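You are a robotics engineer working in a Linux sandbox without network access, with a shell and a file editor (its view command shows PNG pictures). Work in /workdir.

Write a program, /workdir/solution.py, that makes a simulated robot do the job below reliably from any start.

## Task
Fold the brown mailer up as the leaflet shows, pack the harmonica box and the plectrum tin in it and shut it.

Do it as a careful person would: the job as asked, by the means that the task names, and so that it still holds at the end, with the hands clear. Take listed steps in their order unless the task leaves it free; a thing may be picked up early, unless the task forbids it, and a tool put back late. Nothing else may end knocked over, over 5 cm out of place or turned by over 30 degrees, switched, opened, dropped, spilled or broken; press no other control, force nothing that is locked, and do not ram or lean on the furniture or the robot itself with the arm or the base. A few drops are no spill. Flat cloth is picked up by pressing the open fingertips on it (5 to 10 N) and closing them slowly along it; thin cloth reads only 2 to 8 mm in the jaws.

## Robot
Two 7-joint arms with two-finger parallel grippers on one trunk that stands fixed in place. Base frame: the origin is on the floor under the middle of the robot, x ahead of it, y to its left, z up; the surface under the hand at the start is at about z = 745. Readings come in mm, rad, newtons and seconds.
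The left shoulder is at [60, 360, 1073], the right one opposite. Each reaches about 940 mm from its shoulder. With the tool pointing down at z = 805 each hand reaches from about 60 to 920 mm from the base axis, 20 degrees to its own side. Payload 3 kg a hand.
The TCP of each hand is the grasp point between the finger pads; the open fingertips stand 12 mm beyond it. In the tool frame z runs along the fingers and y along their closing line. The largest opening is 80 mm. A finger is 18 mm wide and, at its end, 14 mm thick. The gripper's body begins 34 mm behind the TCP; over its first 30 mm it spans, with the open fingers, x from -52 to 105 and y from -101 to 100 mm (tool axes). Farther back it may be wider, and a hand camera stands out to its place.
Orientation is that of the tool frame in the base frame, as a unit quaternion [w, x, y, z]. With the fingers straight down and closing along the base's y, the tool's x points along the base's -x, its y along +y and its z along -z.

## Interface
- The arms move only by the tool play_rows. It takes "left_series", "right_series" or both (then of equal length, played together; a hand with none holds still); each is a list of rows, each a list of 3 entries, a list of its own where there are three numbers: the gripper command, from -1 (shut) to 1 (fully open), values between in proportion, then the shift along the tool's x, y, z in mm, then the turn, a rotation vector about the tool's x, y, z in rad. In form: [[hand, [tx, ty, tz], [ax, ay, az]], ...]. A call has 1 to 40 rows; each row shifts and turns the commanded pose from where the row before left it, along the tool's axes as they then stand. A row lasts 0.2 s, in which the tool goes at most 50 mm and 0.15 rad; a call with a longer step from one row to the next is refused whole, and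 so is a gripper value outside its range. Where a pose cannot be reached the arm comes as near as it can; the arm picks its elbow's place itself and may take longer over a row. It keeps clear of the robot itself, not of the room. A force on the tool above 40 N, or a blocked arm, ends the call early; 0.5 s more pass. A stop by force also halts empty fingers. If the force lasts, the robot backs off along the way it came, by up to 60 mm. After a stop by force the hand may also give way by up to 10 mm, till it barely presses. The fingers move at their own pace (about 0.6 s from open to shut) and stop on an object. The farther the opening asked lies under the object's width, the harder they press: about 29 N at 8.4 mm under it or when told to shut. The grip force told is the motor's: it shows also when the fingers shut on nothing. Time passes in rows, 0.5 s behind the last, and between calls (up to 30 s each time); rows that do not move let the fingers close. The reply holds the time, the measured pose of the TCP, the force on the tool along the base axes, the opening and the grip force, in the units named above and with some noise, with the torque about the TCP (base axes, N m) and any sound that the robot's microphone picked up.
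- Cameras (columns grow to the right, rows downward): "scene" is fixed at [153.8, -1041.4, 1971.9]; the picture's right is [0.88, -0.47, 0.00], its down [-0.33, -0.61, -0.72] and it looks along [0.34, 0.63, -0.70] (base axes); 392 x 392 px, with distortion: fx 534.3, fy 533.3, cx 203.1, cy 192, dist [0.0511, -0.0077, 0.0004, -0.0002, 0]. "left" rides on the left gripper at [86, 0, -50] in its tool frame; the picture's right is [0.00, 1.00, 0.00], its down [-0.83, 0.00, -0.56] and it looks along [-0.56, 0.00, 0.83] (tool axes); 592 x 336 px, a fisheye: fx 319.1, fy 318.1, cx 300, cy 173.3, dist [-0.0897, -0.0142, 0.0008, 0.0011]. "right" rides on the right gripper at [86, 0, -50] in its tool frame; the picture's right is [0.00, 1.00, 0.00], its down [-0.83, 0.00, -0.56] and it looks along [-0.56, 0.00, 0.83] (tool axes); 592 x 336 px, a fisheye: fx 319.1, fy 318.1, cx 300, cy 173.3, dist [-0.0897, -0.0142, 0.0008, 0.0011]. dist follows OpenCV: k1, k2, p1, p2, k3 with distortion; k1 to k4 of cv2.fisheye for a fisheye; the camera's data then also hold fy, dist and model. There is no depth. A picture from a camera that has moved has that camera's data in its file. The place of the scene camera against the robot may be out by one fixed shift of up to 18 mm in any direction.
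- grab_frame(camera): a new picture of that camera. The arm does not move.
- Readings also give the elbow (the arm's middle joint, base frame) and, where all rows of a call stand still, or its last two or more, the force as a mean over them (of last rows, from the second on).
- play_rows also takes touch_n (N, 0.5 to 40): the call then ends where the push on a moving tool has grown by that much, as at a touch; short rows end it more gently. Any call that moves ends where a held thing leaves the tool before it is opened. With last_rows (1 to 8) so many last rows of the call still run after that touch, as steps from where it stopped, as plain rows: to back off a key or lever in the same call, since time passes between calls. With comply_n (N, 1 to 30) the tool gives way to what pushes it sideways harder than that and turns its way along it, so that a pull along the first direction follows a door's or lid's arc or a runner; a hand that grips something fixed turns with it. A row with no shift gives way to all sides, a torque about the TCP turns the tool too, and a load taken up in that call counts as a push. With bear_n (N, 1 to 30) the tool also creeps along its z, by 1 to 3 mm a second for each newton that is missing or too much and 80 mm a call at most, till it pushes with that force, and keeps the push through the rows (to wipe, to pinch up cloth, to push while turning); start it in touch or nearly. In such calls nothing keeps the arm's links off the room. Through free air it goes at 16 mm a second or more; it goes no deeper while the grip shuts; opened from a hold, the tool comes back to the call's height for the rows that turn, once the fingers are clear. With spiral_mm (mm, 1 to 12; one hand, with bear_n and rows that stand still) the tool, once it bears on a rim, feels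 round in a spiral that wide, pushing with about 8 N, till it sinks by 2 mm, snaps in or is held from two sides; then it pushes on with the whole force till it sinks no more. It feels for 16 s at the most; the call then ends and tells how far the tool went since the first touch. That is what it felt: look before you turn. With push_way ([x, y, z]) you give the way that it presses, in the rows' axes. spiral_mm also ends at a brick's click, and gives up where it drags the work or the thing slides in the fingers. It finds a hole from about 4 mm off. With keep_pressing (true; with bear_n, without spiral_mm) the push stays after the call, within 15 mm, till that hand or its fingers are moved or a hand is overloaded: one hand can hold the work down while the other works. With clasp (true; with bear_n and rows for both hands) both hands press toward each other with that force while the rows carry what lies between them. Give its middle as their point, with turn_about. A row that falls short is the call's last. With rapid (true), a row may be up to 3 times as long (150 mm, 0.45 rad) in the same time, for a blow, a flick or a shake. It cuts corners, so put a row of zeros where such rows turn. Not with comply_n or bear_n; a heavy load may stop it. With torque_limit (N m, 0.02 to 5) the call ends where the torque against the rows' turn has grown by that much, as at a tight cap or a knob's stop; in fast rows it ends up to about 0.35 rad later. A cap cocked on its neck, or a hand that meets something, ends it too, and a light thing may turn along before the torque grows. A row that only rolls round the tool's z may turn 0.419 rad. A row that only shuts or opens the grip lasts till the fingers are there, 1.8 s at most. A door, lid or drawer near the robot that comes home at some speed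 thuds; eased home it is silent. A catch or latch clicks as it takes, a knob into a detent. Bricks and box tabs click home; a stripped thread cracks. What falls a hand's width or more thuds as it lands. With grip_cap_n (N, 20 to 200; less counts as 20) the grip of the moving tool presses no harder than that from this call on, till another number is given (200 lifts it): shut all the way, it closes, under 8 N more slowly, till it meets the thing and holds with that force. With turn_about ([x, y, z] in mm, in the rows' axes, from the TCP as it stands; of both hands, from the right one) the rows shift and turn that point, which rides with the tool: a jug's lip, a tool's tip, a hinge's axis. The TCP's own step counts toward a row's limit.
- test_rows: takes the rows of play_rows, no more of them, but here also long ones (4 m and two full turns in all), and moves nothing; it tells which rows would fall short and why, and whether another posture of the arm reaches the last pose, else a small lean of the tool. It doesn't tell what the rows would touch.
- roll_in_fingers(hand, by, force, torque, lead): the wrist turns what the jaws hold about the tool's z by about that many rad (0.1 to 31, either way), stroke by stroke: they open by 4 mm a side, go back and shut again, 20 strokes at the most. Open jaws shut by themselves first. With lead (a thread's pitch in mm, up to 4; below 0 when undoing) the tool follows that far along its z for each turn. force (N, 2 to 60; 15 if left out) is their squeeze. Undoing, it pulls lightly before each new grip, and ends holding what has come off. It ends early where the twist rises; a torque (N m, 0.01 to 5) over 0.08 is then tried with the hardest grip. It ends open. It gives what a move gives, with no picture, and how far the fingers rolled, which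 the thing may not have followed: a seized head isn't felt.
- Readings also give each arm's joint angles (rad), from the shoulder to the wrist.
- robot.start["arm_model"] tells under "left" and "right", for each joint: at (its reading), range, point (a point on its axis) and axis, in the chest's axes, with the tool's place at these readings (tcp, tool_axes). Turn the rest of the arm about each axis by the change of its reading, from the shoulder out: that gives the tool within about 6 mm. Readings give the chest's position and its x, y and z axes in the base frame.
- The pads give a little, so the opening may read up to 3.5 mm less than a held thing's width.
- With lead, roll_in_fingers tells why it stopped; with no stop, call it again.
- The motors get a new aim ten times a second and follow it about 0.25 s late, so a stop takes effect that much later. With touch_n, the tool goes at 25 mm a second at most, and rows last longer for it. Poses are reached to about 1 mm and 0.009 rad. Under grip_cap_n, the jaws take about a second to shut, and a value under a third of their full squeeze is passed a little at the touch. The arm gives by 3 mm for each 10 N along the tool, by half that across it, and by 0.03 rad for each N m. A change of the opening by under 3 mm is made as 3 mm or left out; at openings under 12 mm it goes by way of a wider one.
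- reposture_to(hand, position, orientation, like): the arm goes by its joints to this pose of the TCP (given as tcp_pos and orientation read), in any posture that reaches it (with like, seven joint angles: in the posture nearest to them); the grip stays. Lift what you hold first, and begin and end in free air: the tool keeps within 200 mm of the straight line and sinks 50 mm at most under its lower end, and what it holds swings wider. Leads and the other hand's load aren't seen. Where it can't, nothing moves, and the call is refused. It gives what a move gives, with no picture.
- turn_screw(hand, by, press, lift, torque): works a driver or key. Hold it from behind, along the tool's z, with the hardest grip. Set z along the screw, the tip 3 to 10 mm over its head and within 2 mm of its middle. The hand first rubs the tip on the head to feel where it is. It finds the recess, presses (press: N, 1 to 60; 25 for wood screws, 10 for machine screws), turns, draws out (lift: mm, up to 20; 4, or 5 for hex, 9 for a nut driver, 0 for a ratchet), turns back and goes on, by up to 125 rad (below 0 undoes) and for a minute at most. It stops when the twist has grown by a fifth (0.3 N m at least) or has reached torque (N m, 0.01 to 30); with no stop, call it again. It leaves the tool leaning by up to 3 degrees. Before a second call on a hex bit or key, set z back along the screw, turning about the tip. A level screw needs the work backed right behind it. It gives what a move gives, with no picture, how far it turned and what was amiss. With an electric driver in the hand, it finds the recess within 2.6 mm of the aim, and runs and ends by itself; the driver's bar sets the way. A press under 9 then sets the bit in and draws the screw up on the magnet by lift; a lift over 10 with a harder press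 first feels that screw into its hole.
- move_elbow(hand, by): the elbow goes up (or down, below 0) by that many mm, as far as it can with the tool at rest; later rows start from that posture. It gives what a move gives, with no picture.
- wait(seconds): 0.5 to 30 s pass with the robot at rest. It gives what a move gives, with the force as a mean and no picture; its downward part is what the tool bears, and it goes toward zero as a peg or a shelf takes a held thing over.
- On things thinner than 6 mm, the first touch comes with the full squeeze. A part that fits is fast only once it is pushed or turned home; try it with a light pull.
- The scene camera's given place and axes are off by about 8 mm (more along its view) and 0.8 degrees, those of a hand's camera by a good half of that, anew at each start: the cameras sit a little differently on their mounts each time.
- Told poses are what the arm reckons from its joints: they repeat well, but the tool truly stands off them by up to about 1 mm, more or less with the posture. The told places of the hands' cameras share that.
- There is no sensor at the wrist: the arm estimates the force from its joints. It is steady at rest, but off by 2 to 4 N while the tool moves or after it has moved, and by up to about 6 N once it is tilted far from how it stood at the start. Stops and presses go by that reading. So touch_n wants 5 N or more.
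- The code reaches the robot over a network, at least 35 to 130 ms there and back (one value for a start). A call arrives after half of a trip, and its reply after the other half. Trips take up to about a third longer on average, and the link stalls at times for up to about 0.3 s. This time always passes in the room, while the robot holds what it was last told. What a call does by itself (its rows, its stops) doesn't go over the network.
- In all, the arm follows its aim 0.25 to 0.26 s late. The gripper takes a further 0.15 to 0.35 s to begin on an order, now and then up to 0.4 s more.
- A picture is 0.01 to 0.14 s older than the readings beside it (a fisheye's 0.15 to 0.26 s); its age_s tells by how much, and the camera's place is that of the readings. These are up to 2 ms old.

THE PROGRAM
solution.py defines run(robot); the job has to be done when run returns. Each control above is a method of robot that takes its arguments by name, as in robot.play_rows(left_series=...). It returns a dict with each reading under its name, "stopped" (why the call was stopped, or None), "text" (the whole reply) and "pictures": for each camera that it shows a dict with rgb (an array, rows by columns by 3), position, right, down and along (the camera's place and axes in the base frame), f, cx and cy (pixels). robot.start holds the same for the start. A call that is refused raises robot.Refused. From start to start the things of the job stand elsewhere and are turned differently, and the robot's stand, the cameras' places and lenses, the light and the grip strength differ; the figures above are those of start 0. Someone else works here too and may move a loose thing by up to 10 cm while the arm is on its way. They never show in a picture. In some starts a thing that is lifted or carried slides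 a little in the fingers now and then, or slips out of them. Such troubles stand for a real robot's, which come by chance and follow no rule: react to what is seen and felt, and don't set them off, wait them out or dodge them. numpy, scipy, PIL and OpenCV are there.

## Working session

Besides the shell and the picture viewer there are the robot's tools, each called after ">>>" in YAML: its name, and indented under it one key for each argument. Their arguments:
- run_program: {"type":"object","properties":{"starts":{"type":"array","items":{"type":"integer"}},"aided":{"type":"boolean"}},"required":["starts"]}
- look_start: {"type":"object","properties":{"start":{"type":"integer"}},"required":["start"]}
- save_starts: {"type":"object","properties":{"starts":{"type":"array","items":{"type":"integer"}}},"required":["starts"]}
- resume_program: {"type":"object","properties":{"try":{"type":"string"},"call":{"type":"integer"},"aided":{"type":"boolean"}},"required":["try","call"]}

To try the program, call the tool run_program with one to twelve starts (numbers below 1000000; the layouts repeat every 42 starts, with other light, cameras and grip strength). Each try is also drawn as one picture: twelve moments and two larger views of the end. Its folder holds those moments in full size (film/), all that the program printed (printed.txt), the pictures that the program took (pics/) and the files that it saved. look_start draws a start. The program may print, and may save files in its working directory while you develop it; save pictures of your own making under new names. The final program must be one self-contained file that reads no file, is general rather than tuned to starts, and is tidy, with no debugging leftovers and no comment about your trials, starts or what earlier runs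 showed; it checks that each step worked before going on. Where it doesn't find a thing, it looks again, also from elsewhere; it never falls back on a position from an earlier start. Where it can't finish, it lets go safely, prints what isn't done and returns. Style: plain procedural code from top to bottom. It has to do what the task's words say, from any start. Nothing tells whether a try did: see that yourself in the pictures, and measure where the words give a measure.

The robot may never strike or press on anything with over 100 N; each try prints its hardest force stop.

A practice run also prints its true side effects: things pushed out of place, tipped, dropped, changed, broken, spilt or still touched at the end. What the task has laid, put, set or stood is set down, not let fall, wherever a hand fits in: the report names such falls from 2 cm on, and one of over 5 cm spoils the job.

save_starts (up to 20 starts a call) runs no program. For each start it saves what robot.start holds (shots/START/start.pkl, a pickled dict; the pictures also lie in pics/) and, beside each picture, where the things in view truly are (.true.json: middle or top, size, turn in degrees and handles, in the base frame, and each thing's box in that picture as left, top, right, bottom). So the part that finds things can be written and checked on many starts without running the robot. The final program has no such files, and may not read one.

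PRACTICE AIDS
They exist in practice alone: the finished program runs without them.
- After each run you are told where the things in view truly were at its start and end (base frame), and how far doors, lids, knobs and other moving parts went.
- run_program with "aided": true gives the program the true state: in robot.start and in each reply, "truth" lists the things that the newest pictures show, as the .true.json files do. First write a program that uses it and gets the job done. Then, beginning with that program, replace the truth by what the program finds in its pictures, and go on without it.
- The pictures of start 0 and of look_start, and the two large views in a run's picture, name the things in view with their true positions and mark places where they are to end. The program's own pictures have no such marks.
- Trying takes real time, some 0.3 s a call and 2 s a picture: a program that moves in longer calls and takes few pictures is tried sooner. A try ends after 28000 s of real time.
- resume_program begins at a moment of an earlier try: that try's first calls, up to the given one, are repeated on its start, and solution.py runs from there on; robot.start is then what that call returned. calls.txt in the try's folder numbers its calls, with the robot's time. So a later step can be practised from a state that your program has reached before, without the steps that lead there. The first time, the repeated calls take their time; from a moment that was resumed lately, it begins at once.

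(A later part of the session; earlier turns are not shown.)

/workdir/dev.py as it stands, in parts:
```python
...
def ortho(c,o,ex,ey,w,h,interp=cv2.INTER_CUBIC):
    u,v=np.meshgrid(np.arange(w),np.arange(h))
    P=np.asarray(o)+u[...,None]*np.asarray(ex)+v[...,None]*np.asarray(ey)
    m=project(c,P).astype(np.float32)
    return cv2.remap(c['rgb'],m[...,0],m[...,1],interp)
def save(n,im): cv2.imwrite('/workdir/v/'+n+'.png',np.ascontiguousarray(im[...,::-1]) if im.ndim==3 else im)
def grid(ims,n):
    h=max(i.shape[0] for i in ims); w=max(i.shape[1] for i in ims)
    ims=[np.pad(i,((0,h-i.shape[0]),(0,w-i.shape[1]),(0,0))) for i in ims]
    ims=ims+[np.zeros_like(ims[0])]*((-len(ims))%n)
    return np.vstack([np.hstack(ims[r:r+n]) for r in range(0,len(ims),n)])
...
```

View /workdir/v/a.png

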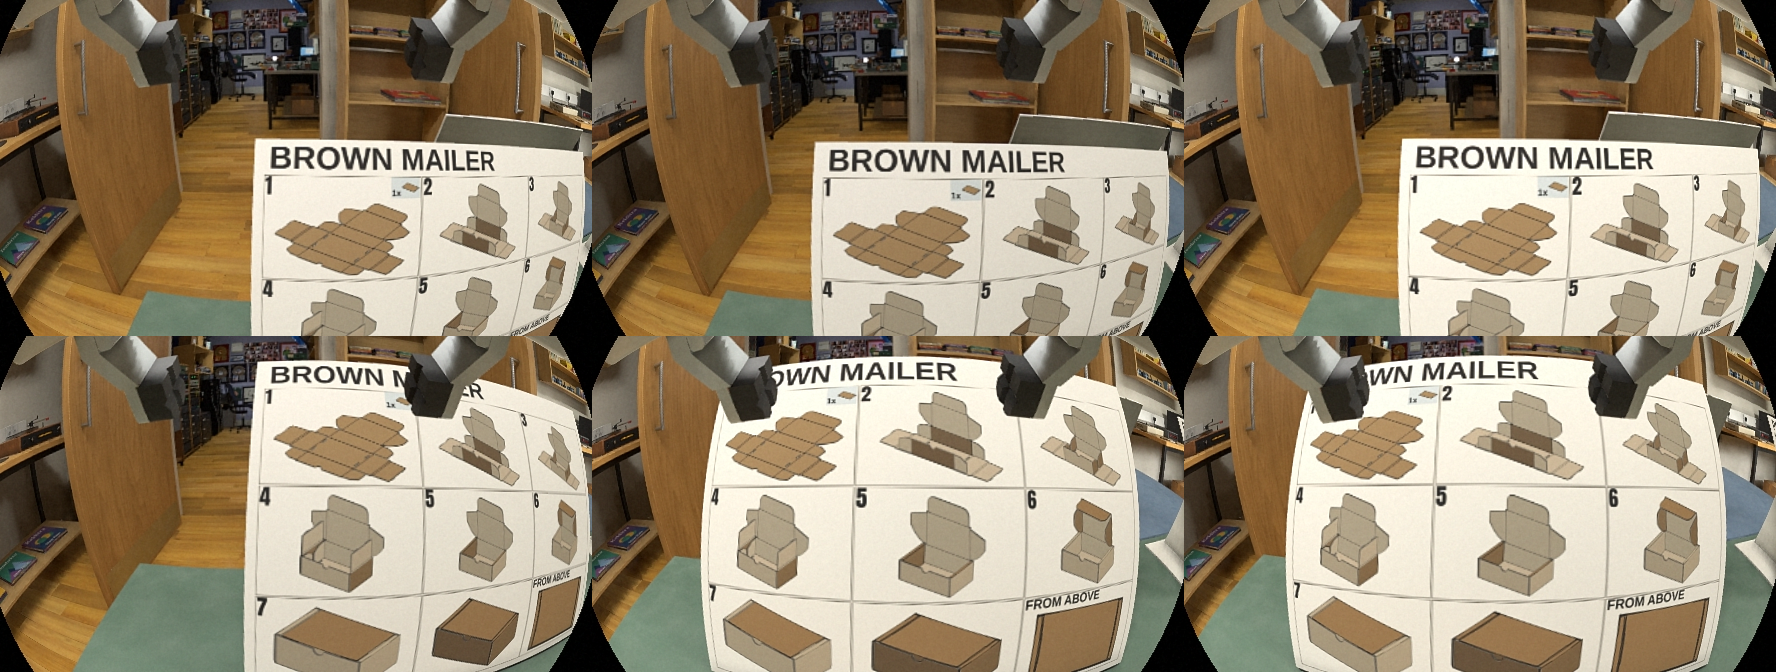

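View /workdir/v/b.png

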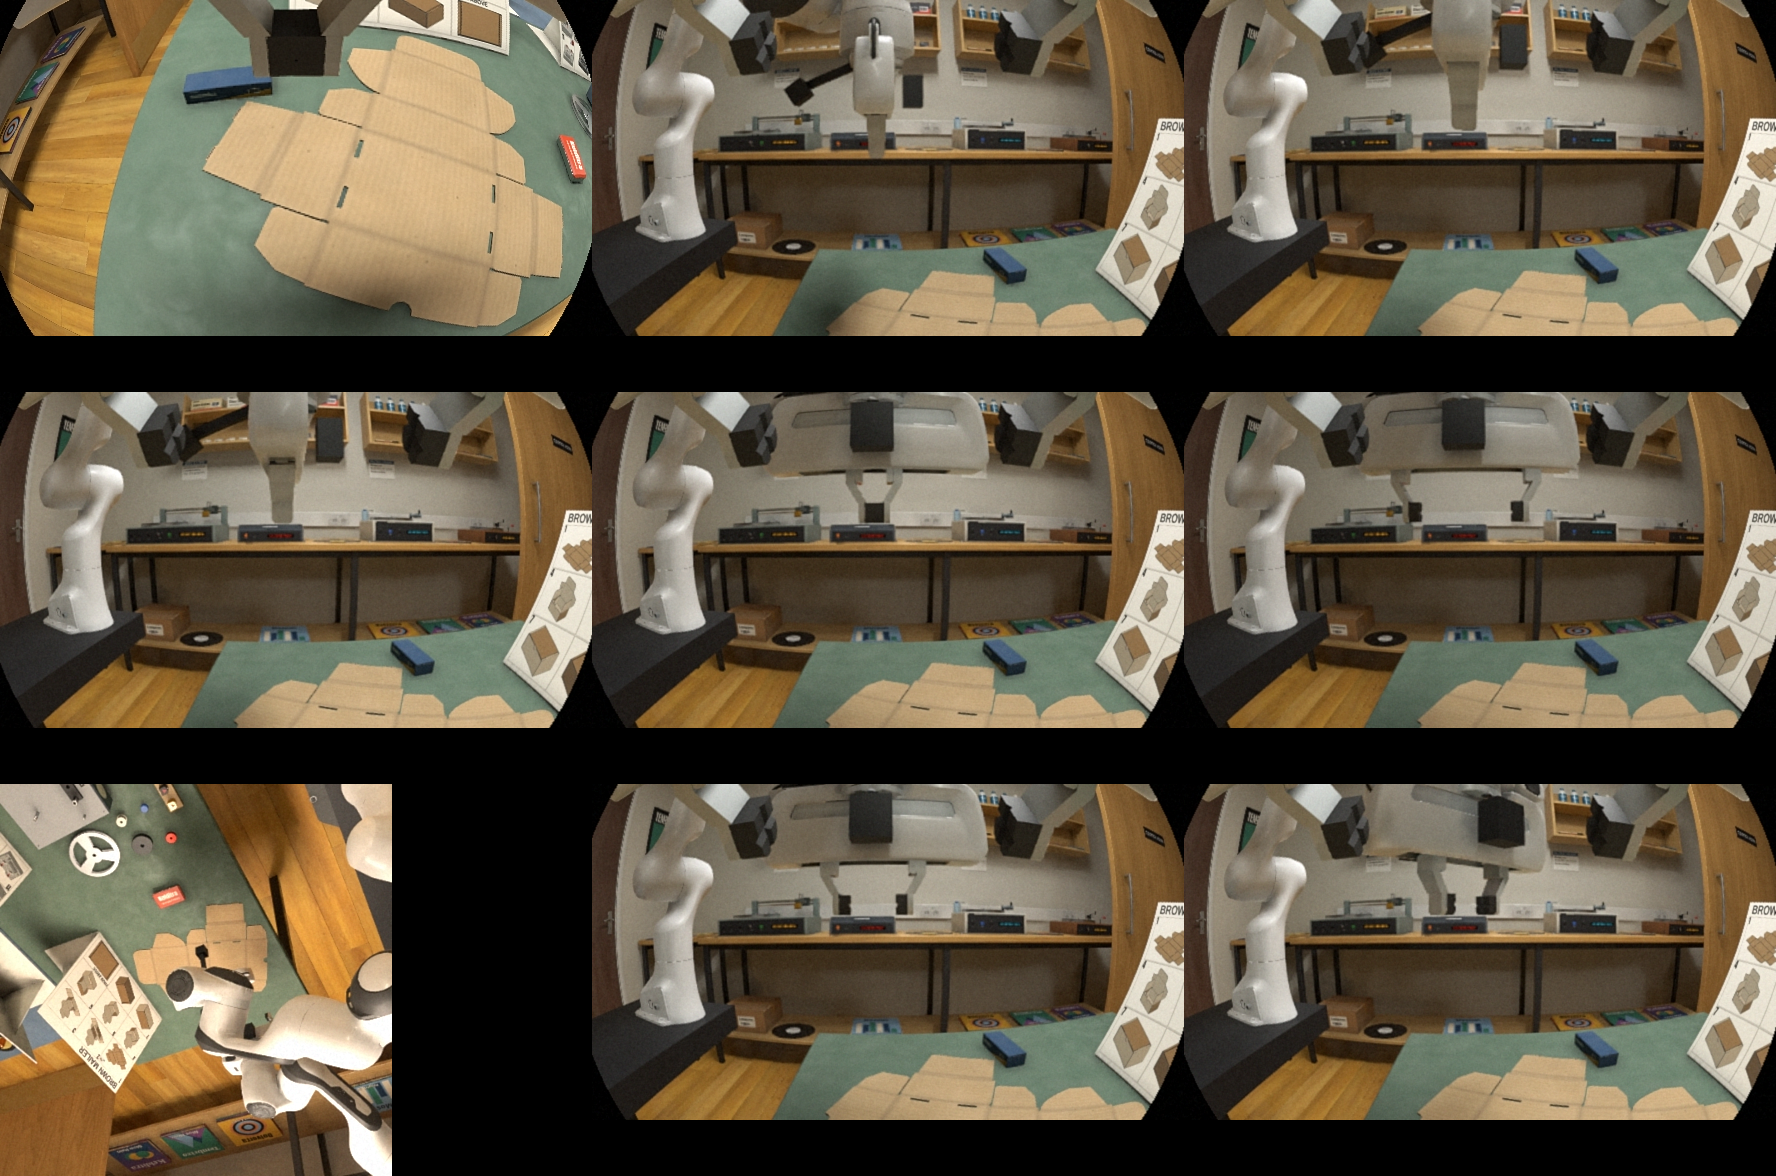

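```bash
cd /workdir; python3 -c "
from dev import *
P=pickle.load(open('runs/006_start0/pics.pkl','rb'))
im=P[4]['rgb'][::-1,::-1]
save('a',cv2.resize(im[20:336,100:560],None,fx=3.5,fy=3.5,interpolation=cv2.INTER_CUBIC))
# hand orthos
c=P[16]; a=ortho(c,[550-130,40,980+130],[.33,0,0],[0,0,-.33],790,480)
c=P[17]; b=ortho(c,[550-130,40,980+130],[.33,0,0],[0,0,-.33],790,480)
c=P[18]; d=ortho(c,[550-130,40,980+130],[.33,0,0],[0,0,-.33],790,480)
c=P[19]; e=ortho(c,[550-130,40,980+130],[.33,0,0],[0,0,-.33],790,480)
L=[]
for i in (a,b,d,e):
    i=(255*(i/255.)**0.7).astype(np.uint8)
    for k in range(-120,131,20):
        cv2.line(i,(int((k+130)/.33),470),(int((k+130)/.33),480),(255,255,0)); cv2.putText(i,str(k),(int((k+130)/.33)-10,465),0,.35,(255,255,0))
    for k in range(-20,131,10):
        cv2.line(i,(0,int((130-k)/.33)),(10,int((130-k)/.33)),(255,255,0)); cv2.putText(i,str(k),(12,int((130-k)/.33)+3),0,.35,(255,255,0))
    L.append(i)
save('b',grid(L,2))
for p in P[15:20]: print(p['position'],p['state']['left_tcp_pos'],p['state']['left_grip_width'])
"
```

```text
Traceback (most recent call last):
  File "<string>", line 20, in <module>
    for p in P[15:20]: print(p['position'],p['state']['left_tcp_pos'],p['state']['left_grip_width'])
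                                           ~~~~~~~~~~^^^^^^^^^^^^^^^^
KeyError: 'left_tcp_pos'
```

View /workdir/v/a.png

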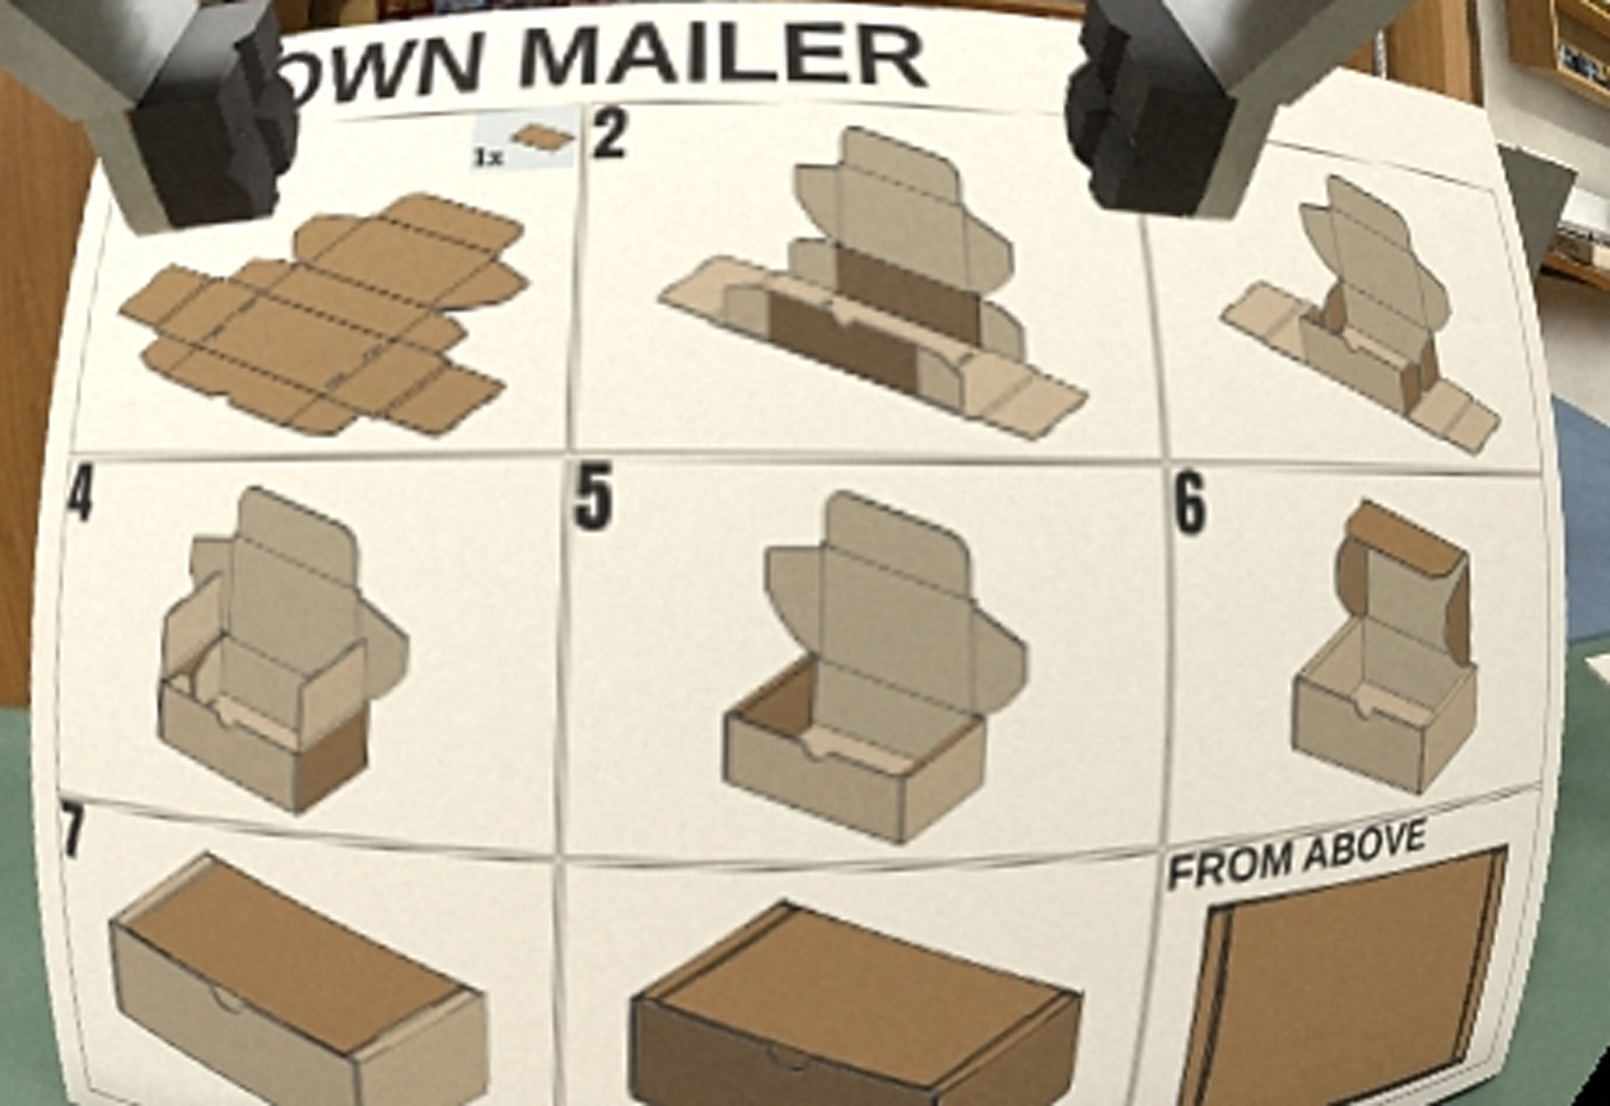

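View /workdir/v/b.png

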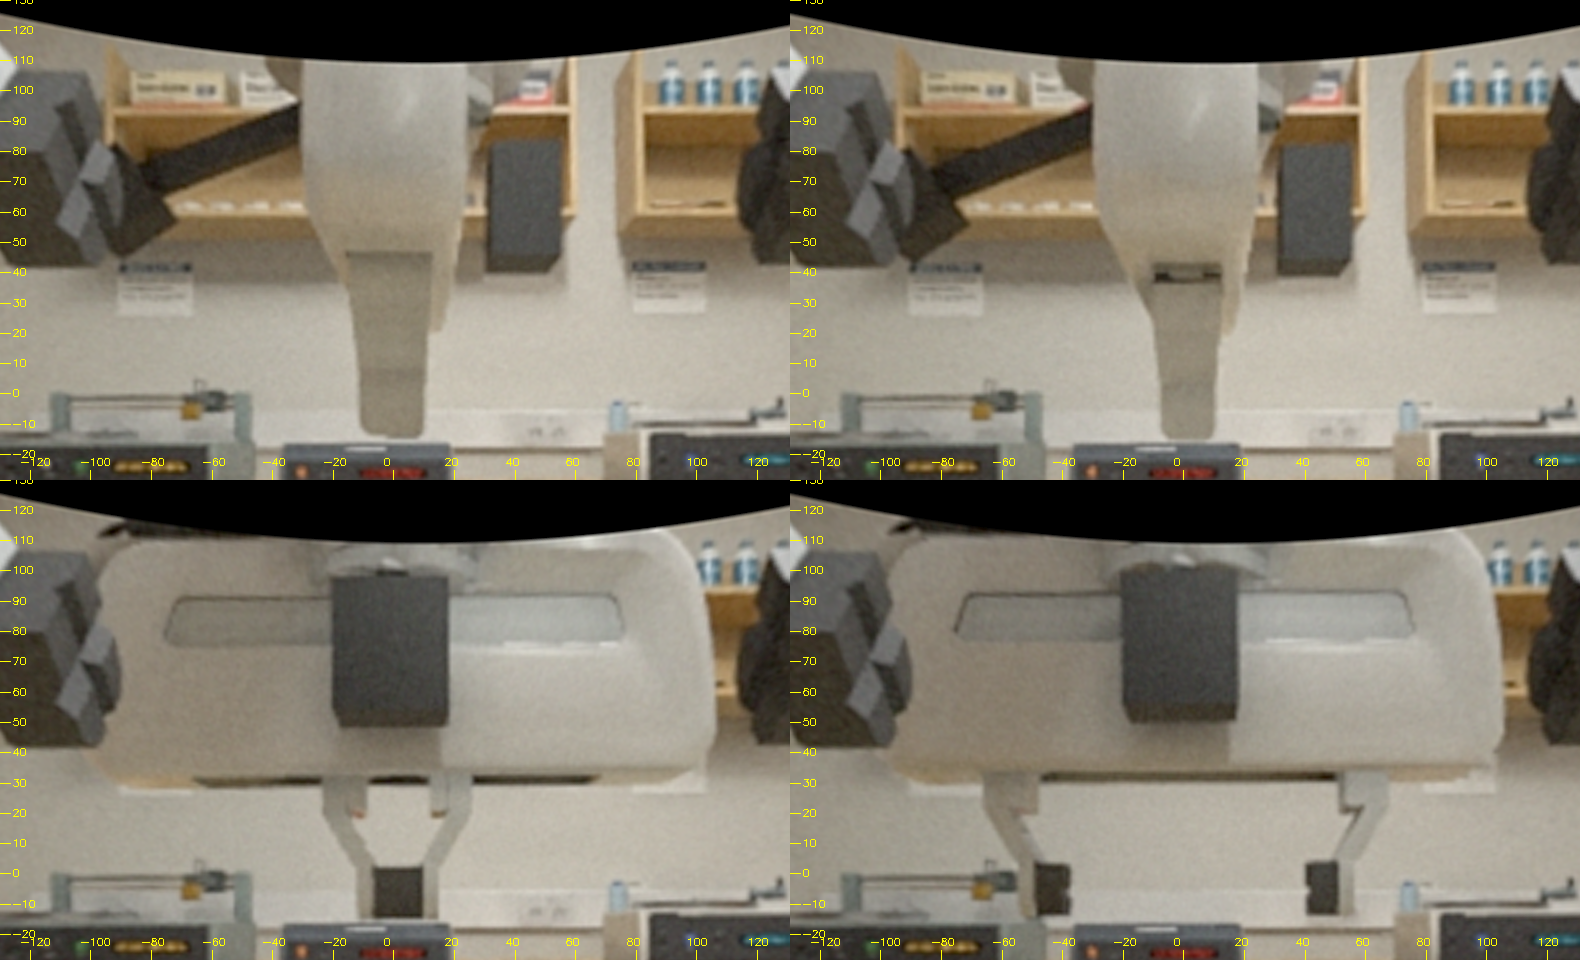

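```bash
cd /workdir; python3 -c "
from dev import *
P=pickle.load(open('runs/006_start0/pics.pkl','rb'))
print(P[6]['state'].keys())
T={}
for p in P:
    for t in p['state']['truth']: T[t['name']]=t
c0=np.array([597,1,746.]); a=np.radians(-112.5)
ex=np.array([np.cos(a),np.sin(a),0]); ey=np.array([-np.sin(a),np.cos(a),0])
def loc(p): p=np.array(p)-c0; return np.round([p@ex,p@ey,p[2]],1)
for n,t in T.items():
    if 'pivot' in t: print(n,'c',loc(t['centre']),'piv',loc(t['pivot']),'ax',np.round([np.array(t['axis'])@ex,np.array(t['axis'])@ey],2),[loc(h) for h in t.get('handles',[])],t['shut_open'])
s=0.3
def O(c):
    im=ortho(c,c0+[0,0,1.5]-240*ex+320*ey,ex*s,-ey*s,1600,1530)
    return im
for k,i in enumerate([6,9,11,14]):
    im=O(P[i]).copy()
    for x in range(-240,241,20):
        for y in range(-140,321,20):
            cv2.circle(im,(int((x+240)/s),int((320-y)/s)),1,(0,0,255),-1)
        cv2.putText(im,str(x),(int((x+240)/s)-10,15),0,.45,(255,255,0))
    for y in range(-140,321,20): cv2.putText(im,str(y),(0,int((320-y)/s)+4),0,.45,(255,255,0))
    save('o%d'%k,im)
"
```

```text
dict_keys(['stopped', 'text', 'taken', 'truth'])
brown mailer left lid wing c [-99.6 175.2   0. ] piv [-76.9 172.7   0. ] ax [-0.  1.] [array([-122.6,  186.3,    0. ])] [90.0, 0.0]
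brown mailer left back ear c [-109.5   86.7    0. ] piv [-84.7  89.4   0. ] ax [-0.  1.] [array([-129.5,   82.7,    0. ])] [90.0, 0.0]
brown mailer tuck flap c [  0.4 257.8   0. ] piv [2.000e-01 2.295e+02 0.000e+00] ax [1. 0.] [array([ -0. , 277.1,   0. ])] [90.0, 0.0]
brown mailer lid c [  0.3 174.4   0. ] piv [  0.  120.2   0. ] ax [1. 0.] [] [90.0, 0.0]
brown mailer left inner wall c [-189.6    0.5    0. ] piv [-158.2    0.5    0. ] ax [-0.  1.] [array([-212.5,    0.8,    0. ])] [90.0, 0.0]
brown mailer left wall top c [-155.1    0.7    0. ] piv [-151.5    0.     0. ] ax [-0.  1.] [] [90.0, 0.0]
brown mailer left outer wall c [-120.2    0.     0. ] piv [-87.8   0.4   0. ] ax [-0.  1.] [] [90.0, 0.0]
brown mailer back wall c [ 0.  88.8  0. ] piv [ 0.4 56.5  0. ] ax [1. 0.] [] [90.0, 0.0]
brown mailer right lid wing c [100.8 174.9   0. ] piv [ 76.8 172.5   0. ] ax [ 0. -1.] [array([123.1, 186.3,   0. ])] [90.0, 0.0]
brown mailer right back ear c [110.2  86.8   0. ] piv [85.3 89.4  0. ] ax [ 0. -1.] [array([129.2,  82.7,   0. ])] [90.0, 0.0]
brown mailer front wall c [ -0.4 -87.8   0. ] piv [ -0.4 -56.5   0. ] ax [-1. -0.] [] [90.0, 0.0]
brown mailer right front ear c [109.5 -86.7   0. ] piv [ 85.2 -88.1   0. ] ax [ 0. -1.] [array([129.5, -82.7,   0. ])] [90.0, 0.0]
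brown mailer right outer wall c [120.2  -0.    0. ] piv [88.8 -0.   0. ] ax [ 0. -1.] [] [90.0, 0.0]
brown mailer left front ear c [-110.2  -86.8    0. ] piv [-84.7 -88.1   0. ] ax [-0.  1.] [array([-129.2,  -82.7,    0. ])] [90.0, 0.0]
brown mailer right wall top c [154.7   0.2   0. ] piv [151.5  -0.    0. ] ax [ 0. -1.] [] [90.0, 0.0]
brown mailer right inner wall c [189.2   0.5   0. ] piv [157.8   0.4   0. ] ax [ 0. -1.] [array([2.121e+02, 2.000e-01, 0.000e+00])] [90.0, 0.0]
```

View /workdir/v/o0.png

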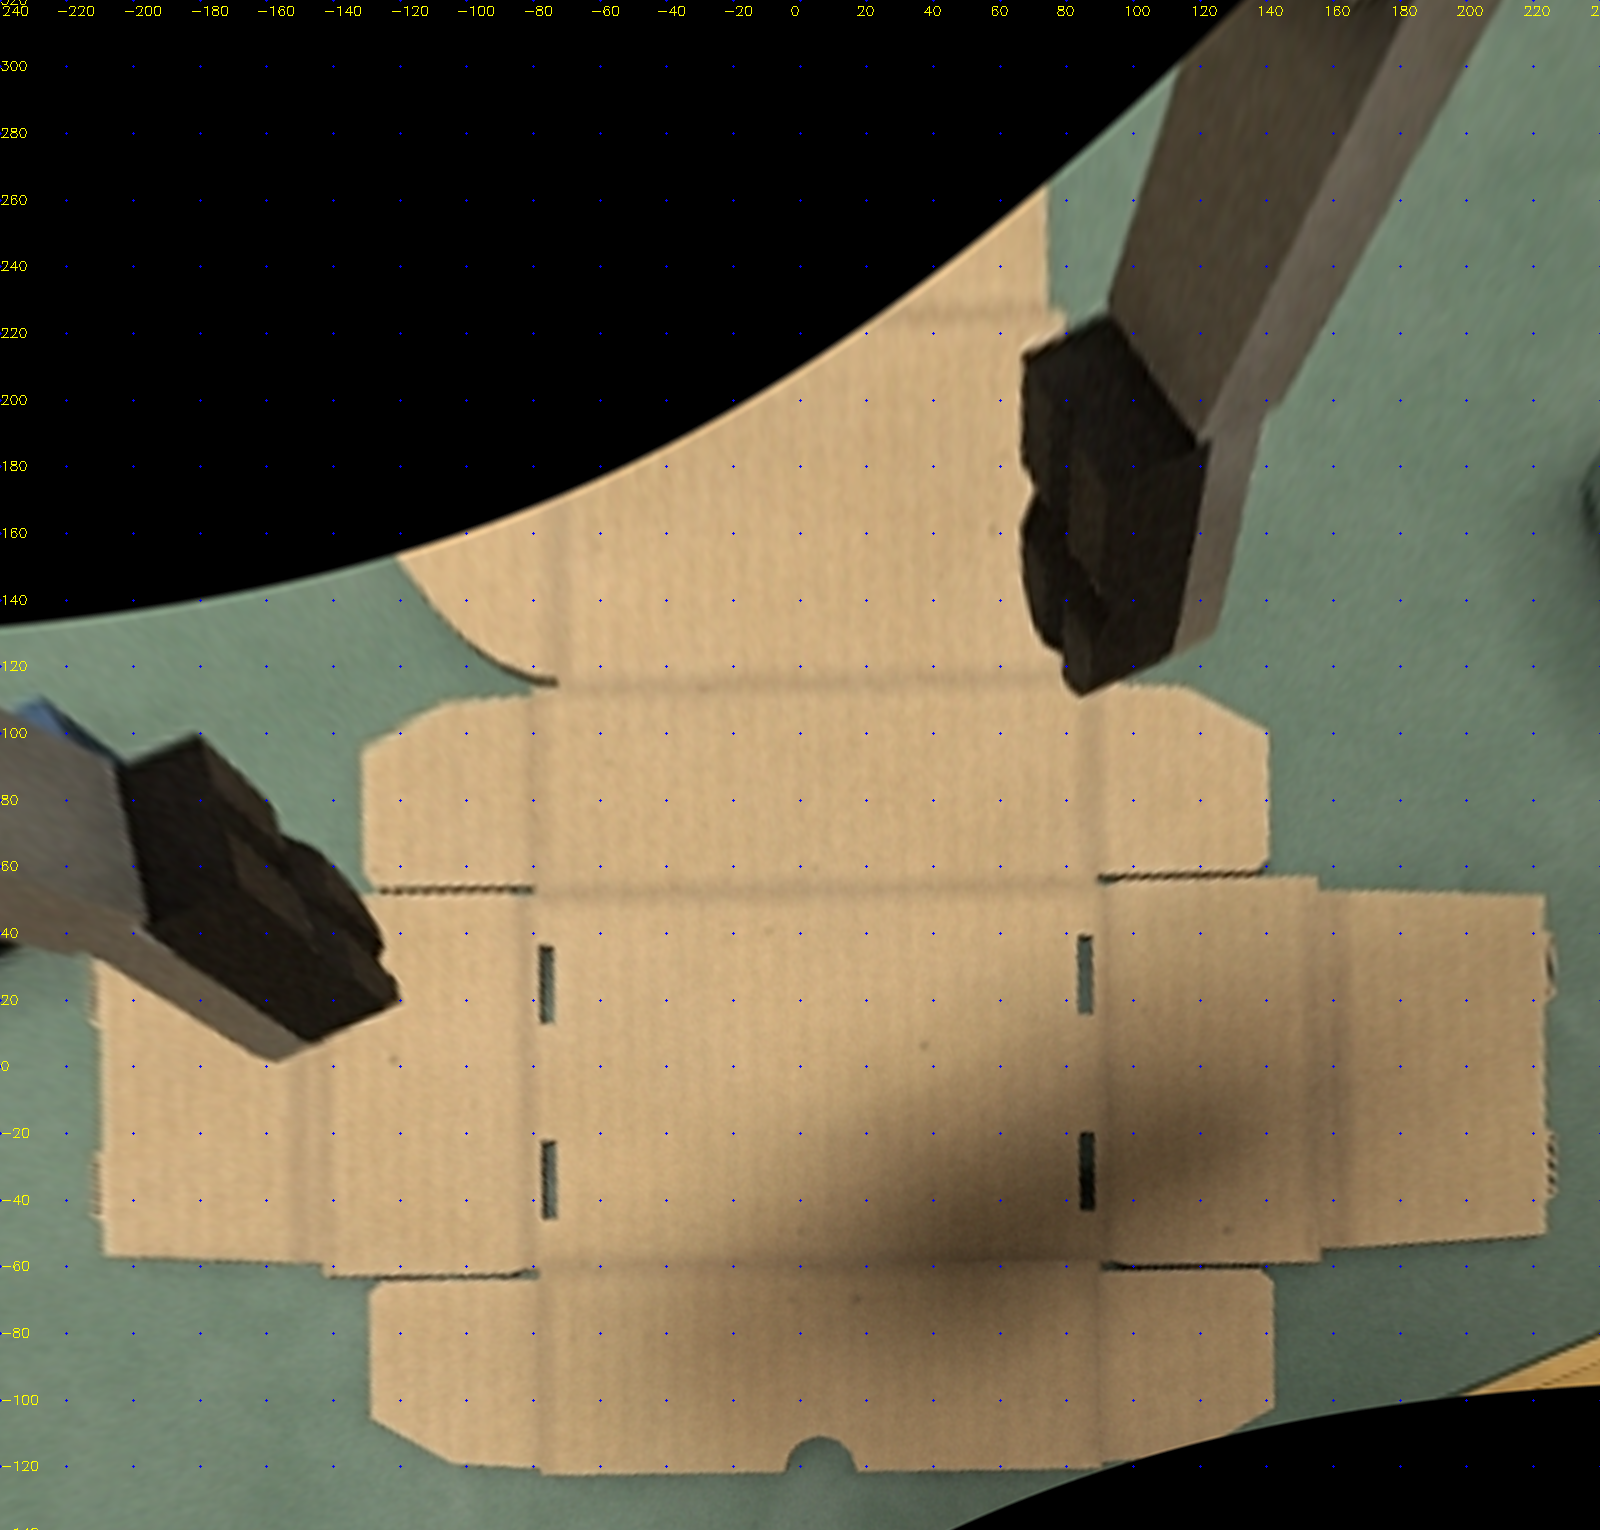

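View /workdir/v/o2.png

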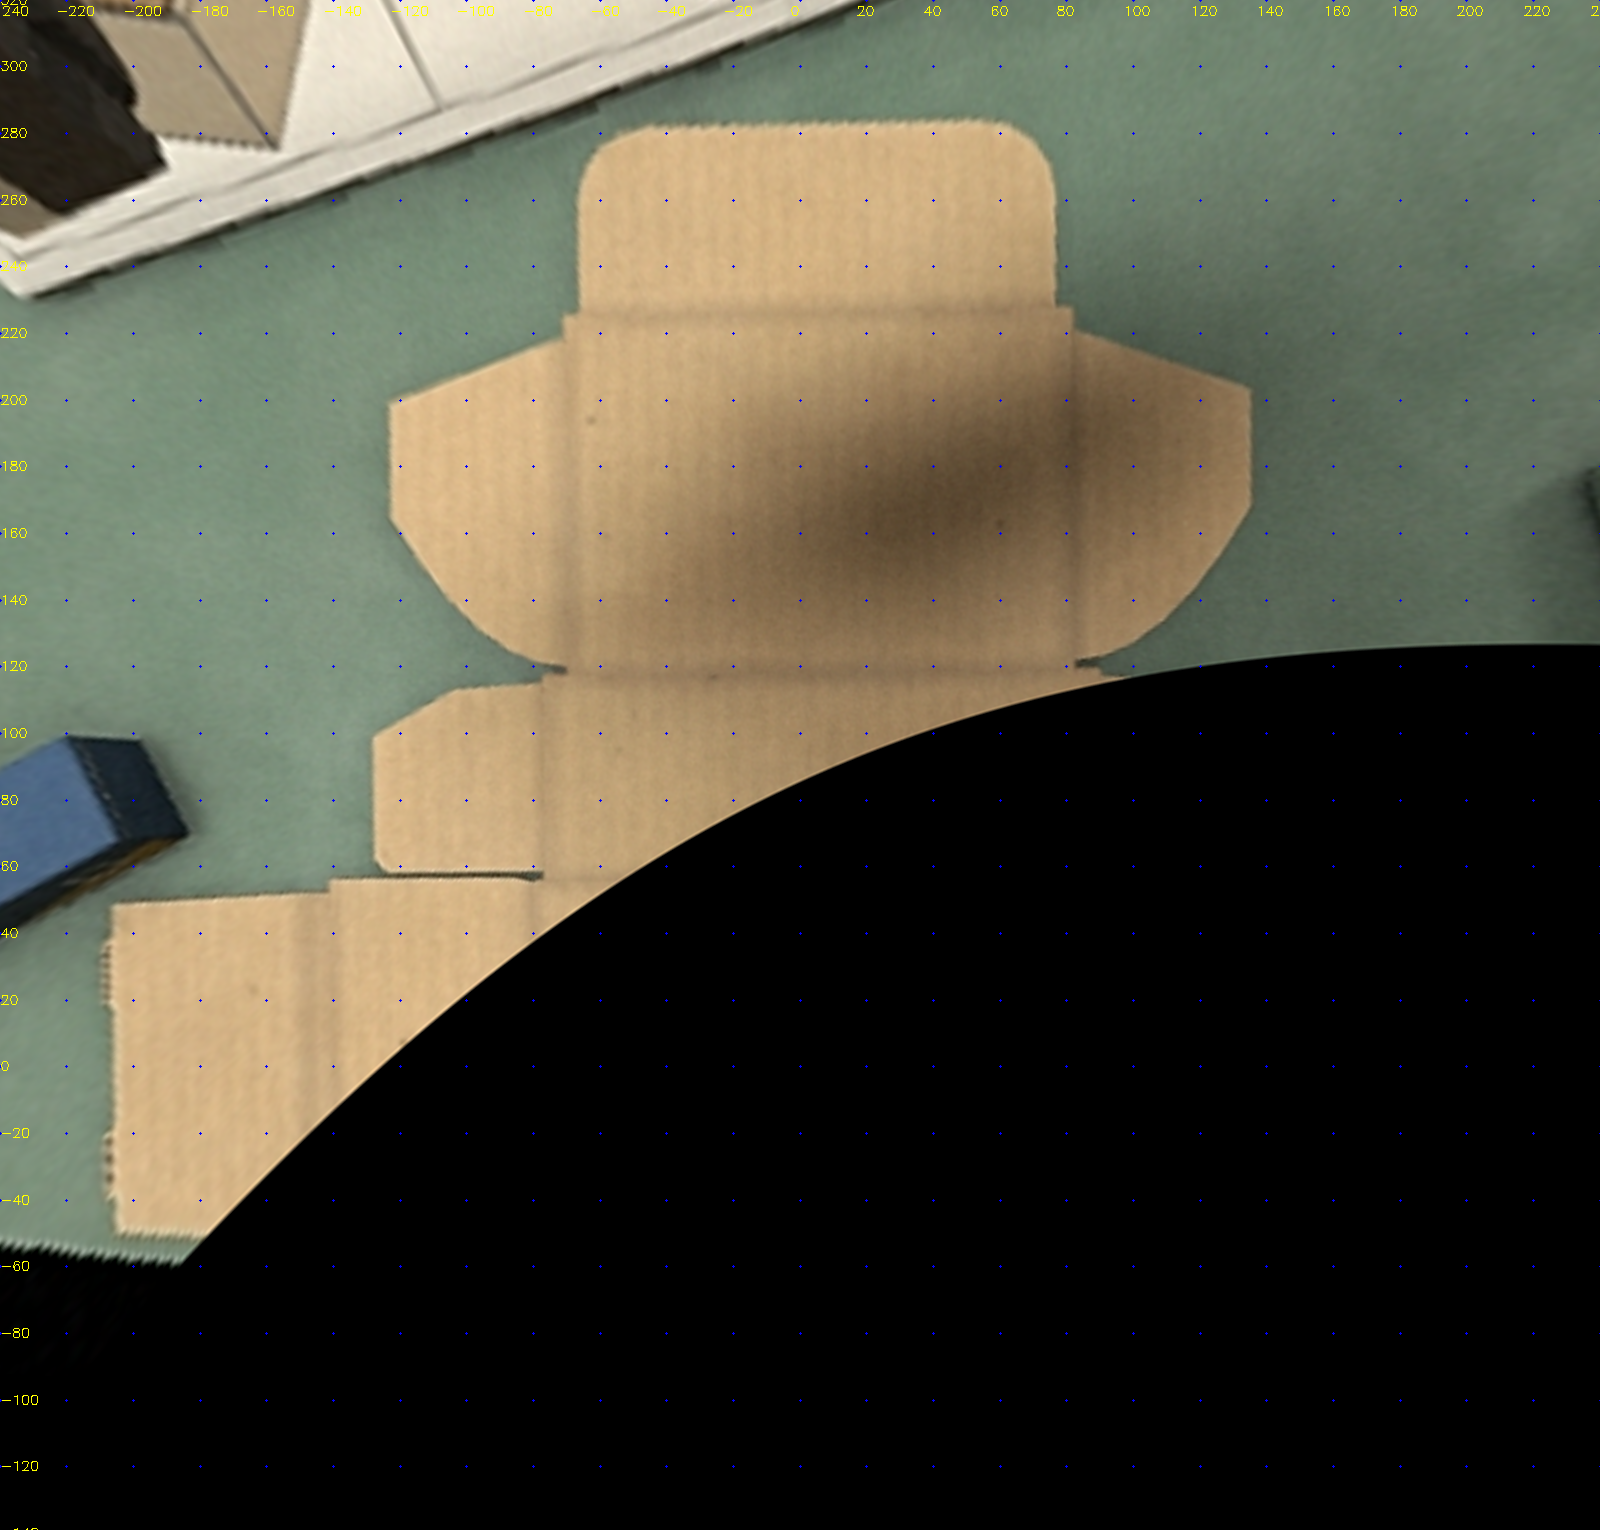

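```bash
cd /workdir; pip list 2>/dev/null | head -40; mkdir -p x
cat > x/lib0.py <<'EOF'
import numpy as np, pickle
from scipy.spatial.transform import Rotation as Rot
A = np.array
def mat(q): return Rot.from_quat([q[1], q[2], q[3], q[0]]).as_matrix()
def quat(R):
    q = Rot.from_matrix(R).as_quat(); return [float(q[3]), float(q[0]), float(q[1]), float(q[2])]
def rx(a): return Rot.from_euler('x', a, degrees=True).as_matrix()
def ry(a): return Rot.from_euler('y', a, degrees=True).as_matrix()
def rz(a): return Rot.from_euler('z', a, degrees=True).as_matrix()
def ori(az, pitch=0, roll=0):
    """az: direction of the camera side (tool x) in the mailer frame; pitch>0 leans the body toward the camera side; roll>0 leans it toward tool +y"""
    return rz(az) @ np.diag([1., -1, -1]) @ ry(-pitch) @ rx(roll)
class G: pass
def init(robot):
    G.robot = robot; G.r = robot.start; G.T = {}; G.pics = []; G.cmd = {}; G.grip = {}
    note(robot.start)
    for h in ('left', 'right'):
        sync(h); G.grip[h] = G.r[h + '_grip_width'] / 40 - 1
def sync(h): G.cmd[h] = (A(G.r[h + '_tcp_pos']), mat(G.r[h + '_orientation']))
def note(r):
    if 'left_tcp_pos' in r: G.r = r
    for t in r.get('truth', []): G.T[t['name'].replace('brown mailer ', '')] = t
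def frame(c=None, yaw=None):
    t = G.T['brown mailer']
    G.o = A(list((t['centre'] if c is None else c)[:2]) + [745.]); G.R = rz(t['yaw'] if yaw is None else yaw)
def loc(p): return G.R.T @ (A(p) - G.o)
def W(p, R, tip=(0, 0, 12), g=None, v=None):
    return dict(p=G.o + G.R @ (A(p, float) - R @ A(tip, float)), R=G.R @ R, g=g, v=v)
def gw(w): return w / 40 - 1
def plan(h, ws, v):
    p, R = G.cmd[h]; g = G.grip[h]; segs = []
    for w in ws:
        vv = w['v'] or v
        n = max(1, np.linalg.norm(w['p'] - p) / (vv * .2), Rot.from_matrix(R.T @ w['R']).magnitude() / min(.14, vv * .2 / 150))
        segs.append(int(np.ceil(n - 1e-6))); p, R = w['p'], w['R']
    return segs
def move(left=None, right=None, v=200, hold=0, say=None, **kw):
    ws = {h: ([w] if isinstance(w, dict) else w) for h, w in (('left', left), ('right', right)) if w is not None}
    segs = {h: plan(h, ws[h], v) for h in ws}
    if len(ws) == 2 and len(ws['left']) == len(ws['right']):
        m = [max(a, b) for a, b in zip(segs['left'], segs['right'])]; segs = dict(left=m, right=m)
    rows = {}
    for h in ws:
        p, R = G.cmd[h]; g = G.grip[h]; rows[h] = []
        for w, n in zip(ws[h], segs[h]):
            if w['g'] is not None: g = gw(w['g'])
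            rv = Rot.from_matrix(R.T @ w['R']).as_rotvec()
            for i in range(n):
                Ri = R @ Rot.from_rotvec(rv * i / n).as_matrix()
                rows[h].append([float(g), (Ri.T @ (w['p'] - p) / n).tolist(), (rv / n).tolist()])
            p, R = w['p'], w['R']
        G.cmd[h] = (p, R); G.grip[h] = g
    N = max(len(r) for r in rows.values()) + hold
    for h in rows: rows[h] += [[float(G.grip[h]), [0, 0, 0], [0, 0, 0]]] * (N - len(rows[h]))
    for i in range(0, N, 40):
        r = G.robot.play_rows(**{h + '_series': rows[h][i:i + 40] for h in rows}, **kw); note(r)
        extra = [l for l in r['text'].split('\n') if not l.startswith(('left_', 'right_', 'chest', 'time_s', 'left joints', 'right joints'))]
        if extra: print('   !!', extra)
        if r['stopped'] or any('out of reach' in k for k in r):
            for h in rows: sync(h)
            break
    if say is not None: status(say, list(ws))
    return r
def status(say='', hands=('left', 'right')):
    s = '%5.1f %s' % (G.r['time_s'], say)
    for h in hands:
        p = A(G.r[h + '_tcp_pos']); R = mat(G.r[h + '_orientation'])
        s += ' | %s tip%s err%s F%s w%.1f' % (h[0], np.round(loc(p + R[:, 2] * 12), 1), np.round(G.R.T @ (p - G.cmd[h][0]), 1), np.round(G.R.T @ A(G.r[h + '_wrist_force']), 1), G.r[h + '_grip_width'])
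    print(s)
SH = {'front wall': 'F', 'back wall': 'B', 'left front ear': 'lfe', 'right front ear': 'rfe', 'left back ear': 'lbe', 'right back ear': 'rbe', 'left outer wall': 'lo', 'left wall top': 'lt', 'left inner wall': 'li', 'right outer wall': 'ro', 'right wall top': 'rt', 'right inner wall': 'ri', 'lid': 'L', 'left lid wing': 'lw', 'right lid wing': 'rw', 'tuck flap': 'T'}
def angles(r=None):
    r = r or G.last if hasattr(G, 'last') and r is not None else (r or G.r)
    T = {t['name'].replace('brown mailer ', ''): t for t in r.get('truth', [])}
    s = ' '.join('%s=%.0f' % (SH[k], T[k]['now']) for k in SH if k in T and abs(T[k]['now']) > .4)
    s += ' unseen:' + ','.join(SH[k] for k in SH if k not in T)
    if 'brown mailer' in T: m = T['brown mailer']; s += ' M%s yaw %s tilt %s' % (np.round(loc(m['centre'])), m['yaw'], m['tilt'])
    print('      ', s)
def snap(c='scene'):
    r = G.robot.grab_frame(camera=c); note(r); G.pics.append(r['pictures'][c]); angles(r); return r['pictures'][c]
def wait(s): note(G.robot.wait(seconds=s))
EOF
cat > x/e1.py <<'EOF'
def run(robot):
    init(robot); frame()
    L = ori(180, 15); R = ori(0)
    move(W([-50, 0, 120], L, g=0), W([232, 0, 100], R, g=0))
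    snap('scene')
    move(W([-50, 0, 12], L), W([232, 0, 10], R), hold=2, say='above')
    move(W([-50, 0, -10], L), v=10, touch_n=6, say='touch L')
    wait(1); status('waited')
    p = loc(G.cmd['left'][0] + G.cmd['left'][1][:, 2] * 12)
    move(W(p - [0, 0, 4], L), v=10, hold=2, say='press L')
    wait(1); status('waited')
    move(right=W([232, 0, -10], R), v=10, touch_n=6, say='touch R')
    wait(1); status('waited')
    move(right=W([232, 0, 3], R), v=10, hold=3, say='R')
    for z in (2, 1, 0, -1, -2, -1, 0, .5):
        move(right=W([232, 0, z], R), v=10, hold=3, say='R z %s' % z)
    for x in (230, 229, 228, 227, 226, 225):
        move(right=W([x, 0, .5], R), v=10, hold=3, say='R x %s' % x)
    snap('right')
    for z in (3, 6, 10, 15, 20, 30):
        x = 88 + np.sqrt(130 ** 2 - z ** 2) + 9 - 2
        move(right=W([x, 0, z], R), v=20, hold=2, say='R up'); angles()
    snap('right'); snap('scene'); snap('left')
EOF
cat > mk <<'EOF'
#!/bin/bash
cat "$@" > /workdir/solution.py
EOF
chmod +x mk; ./mk x/lib0.py x/e1.py
```

```text
(no output)
```

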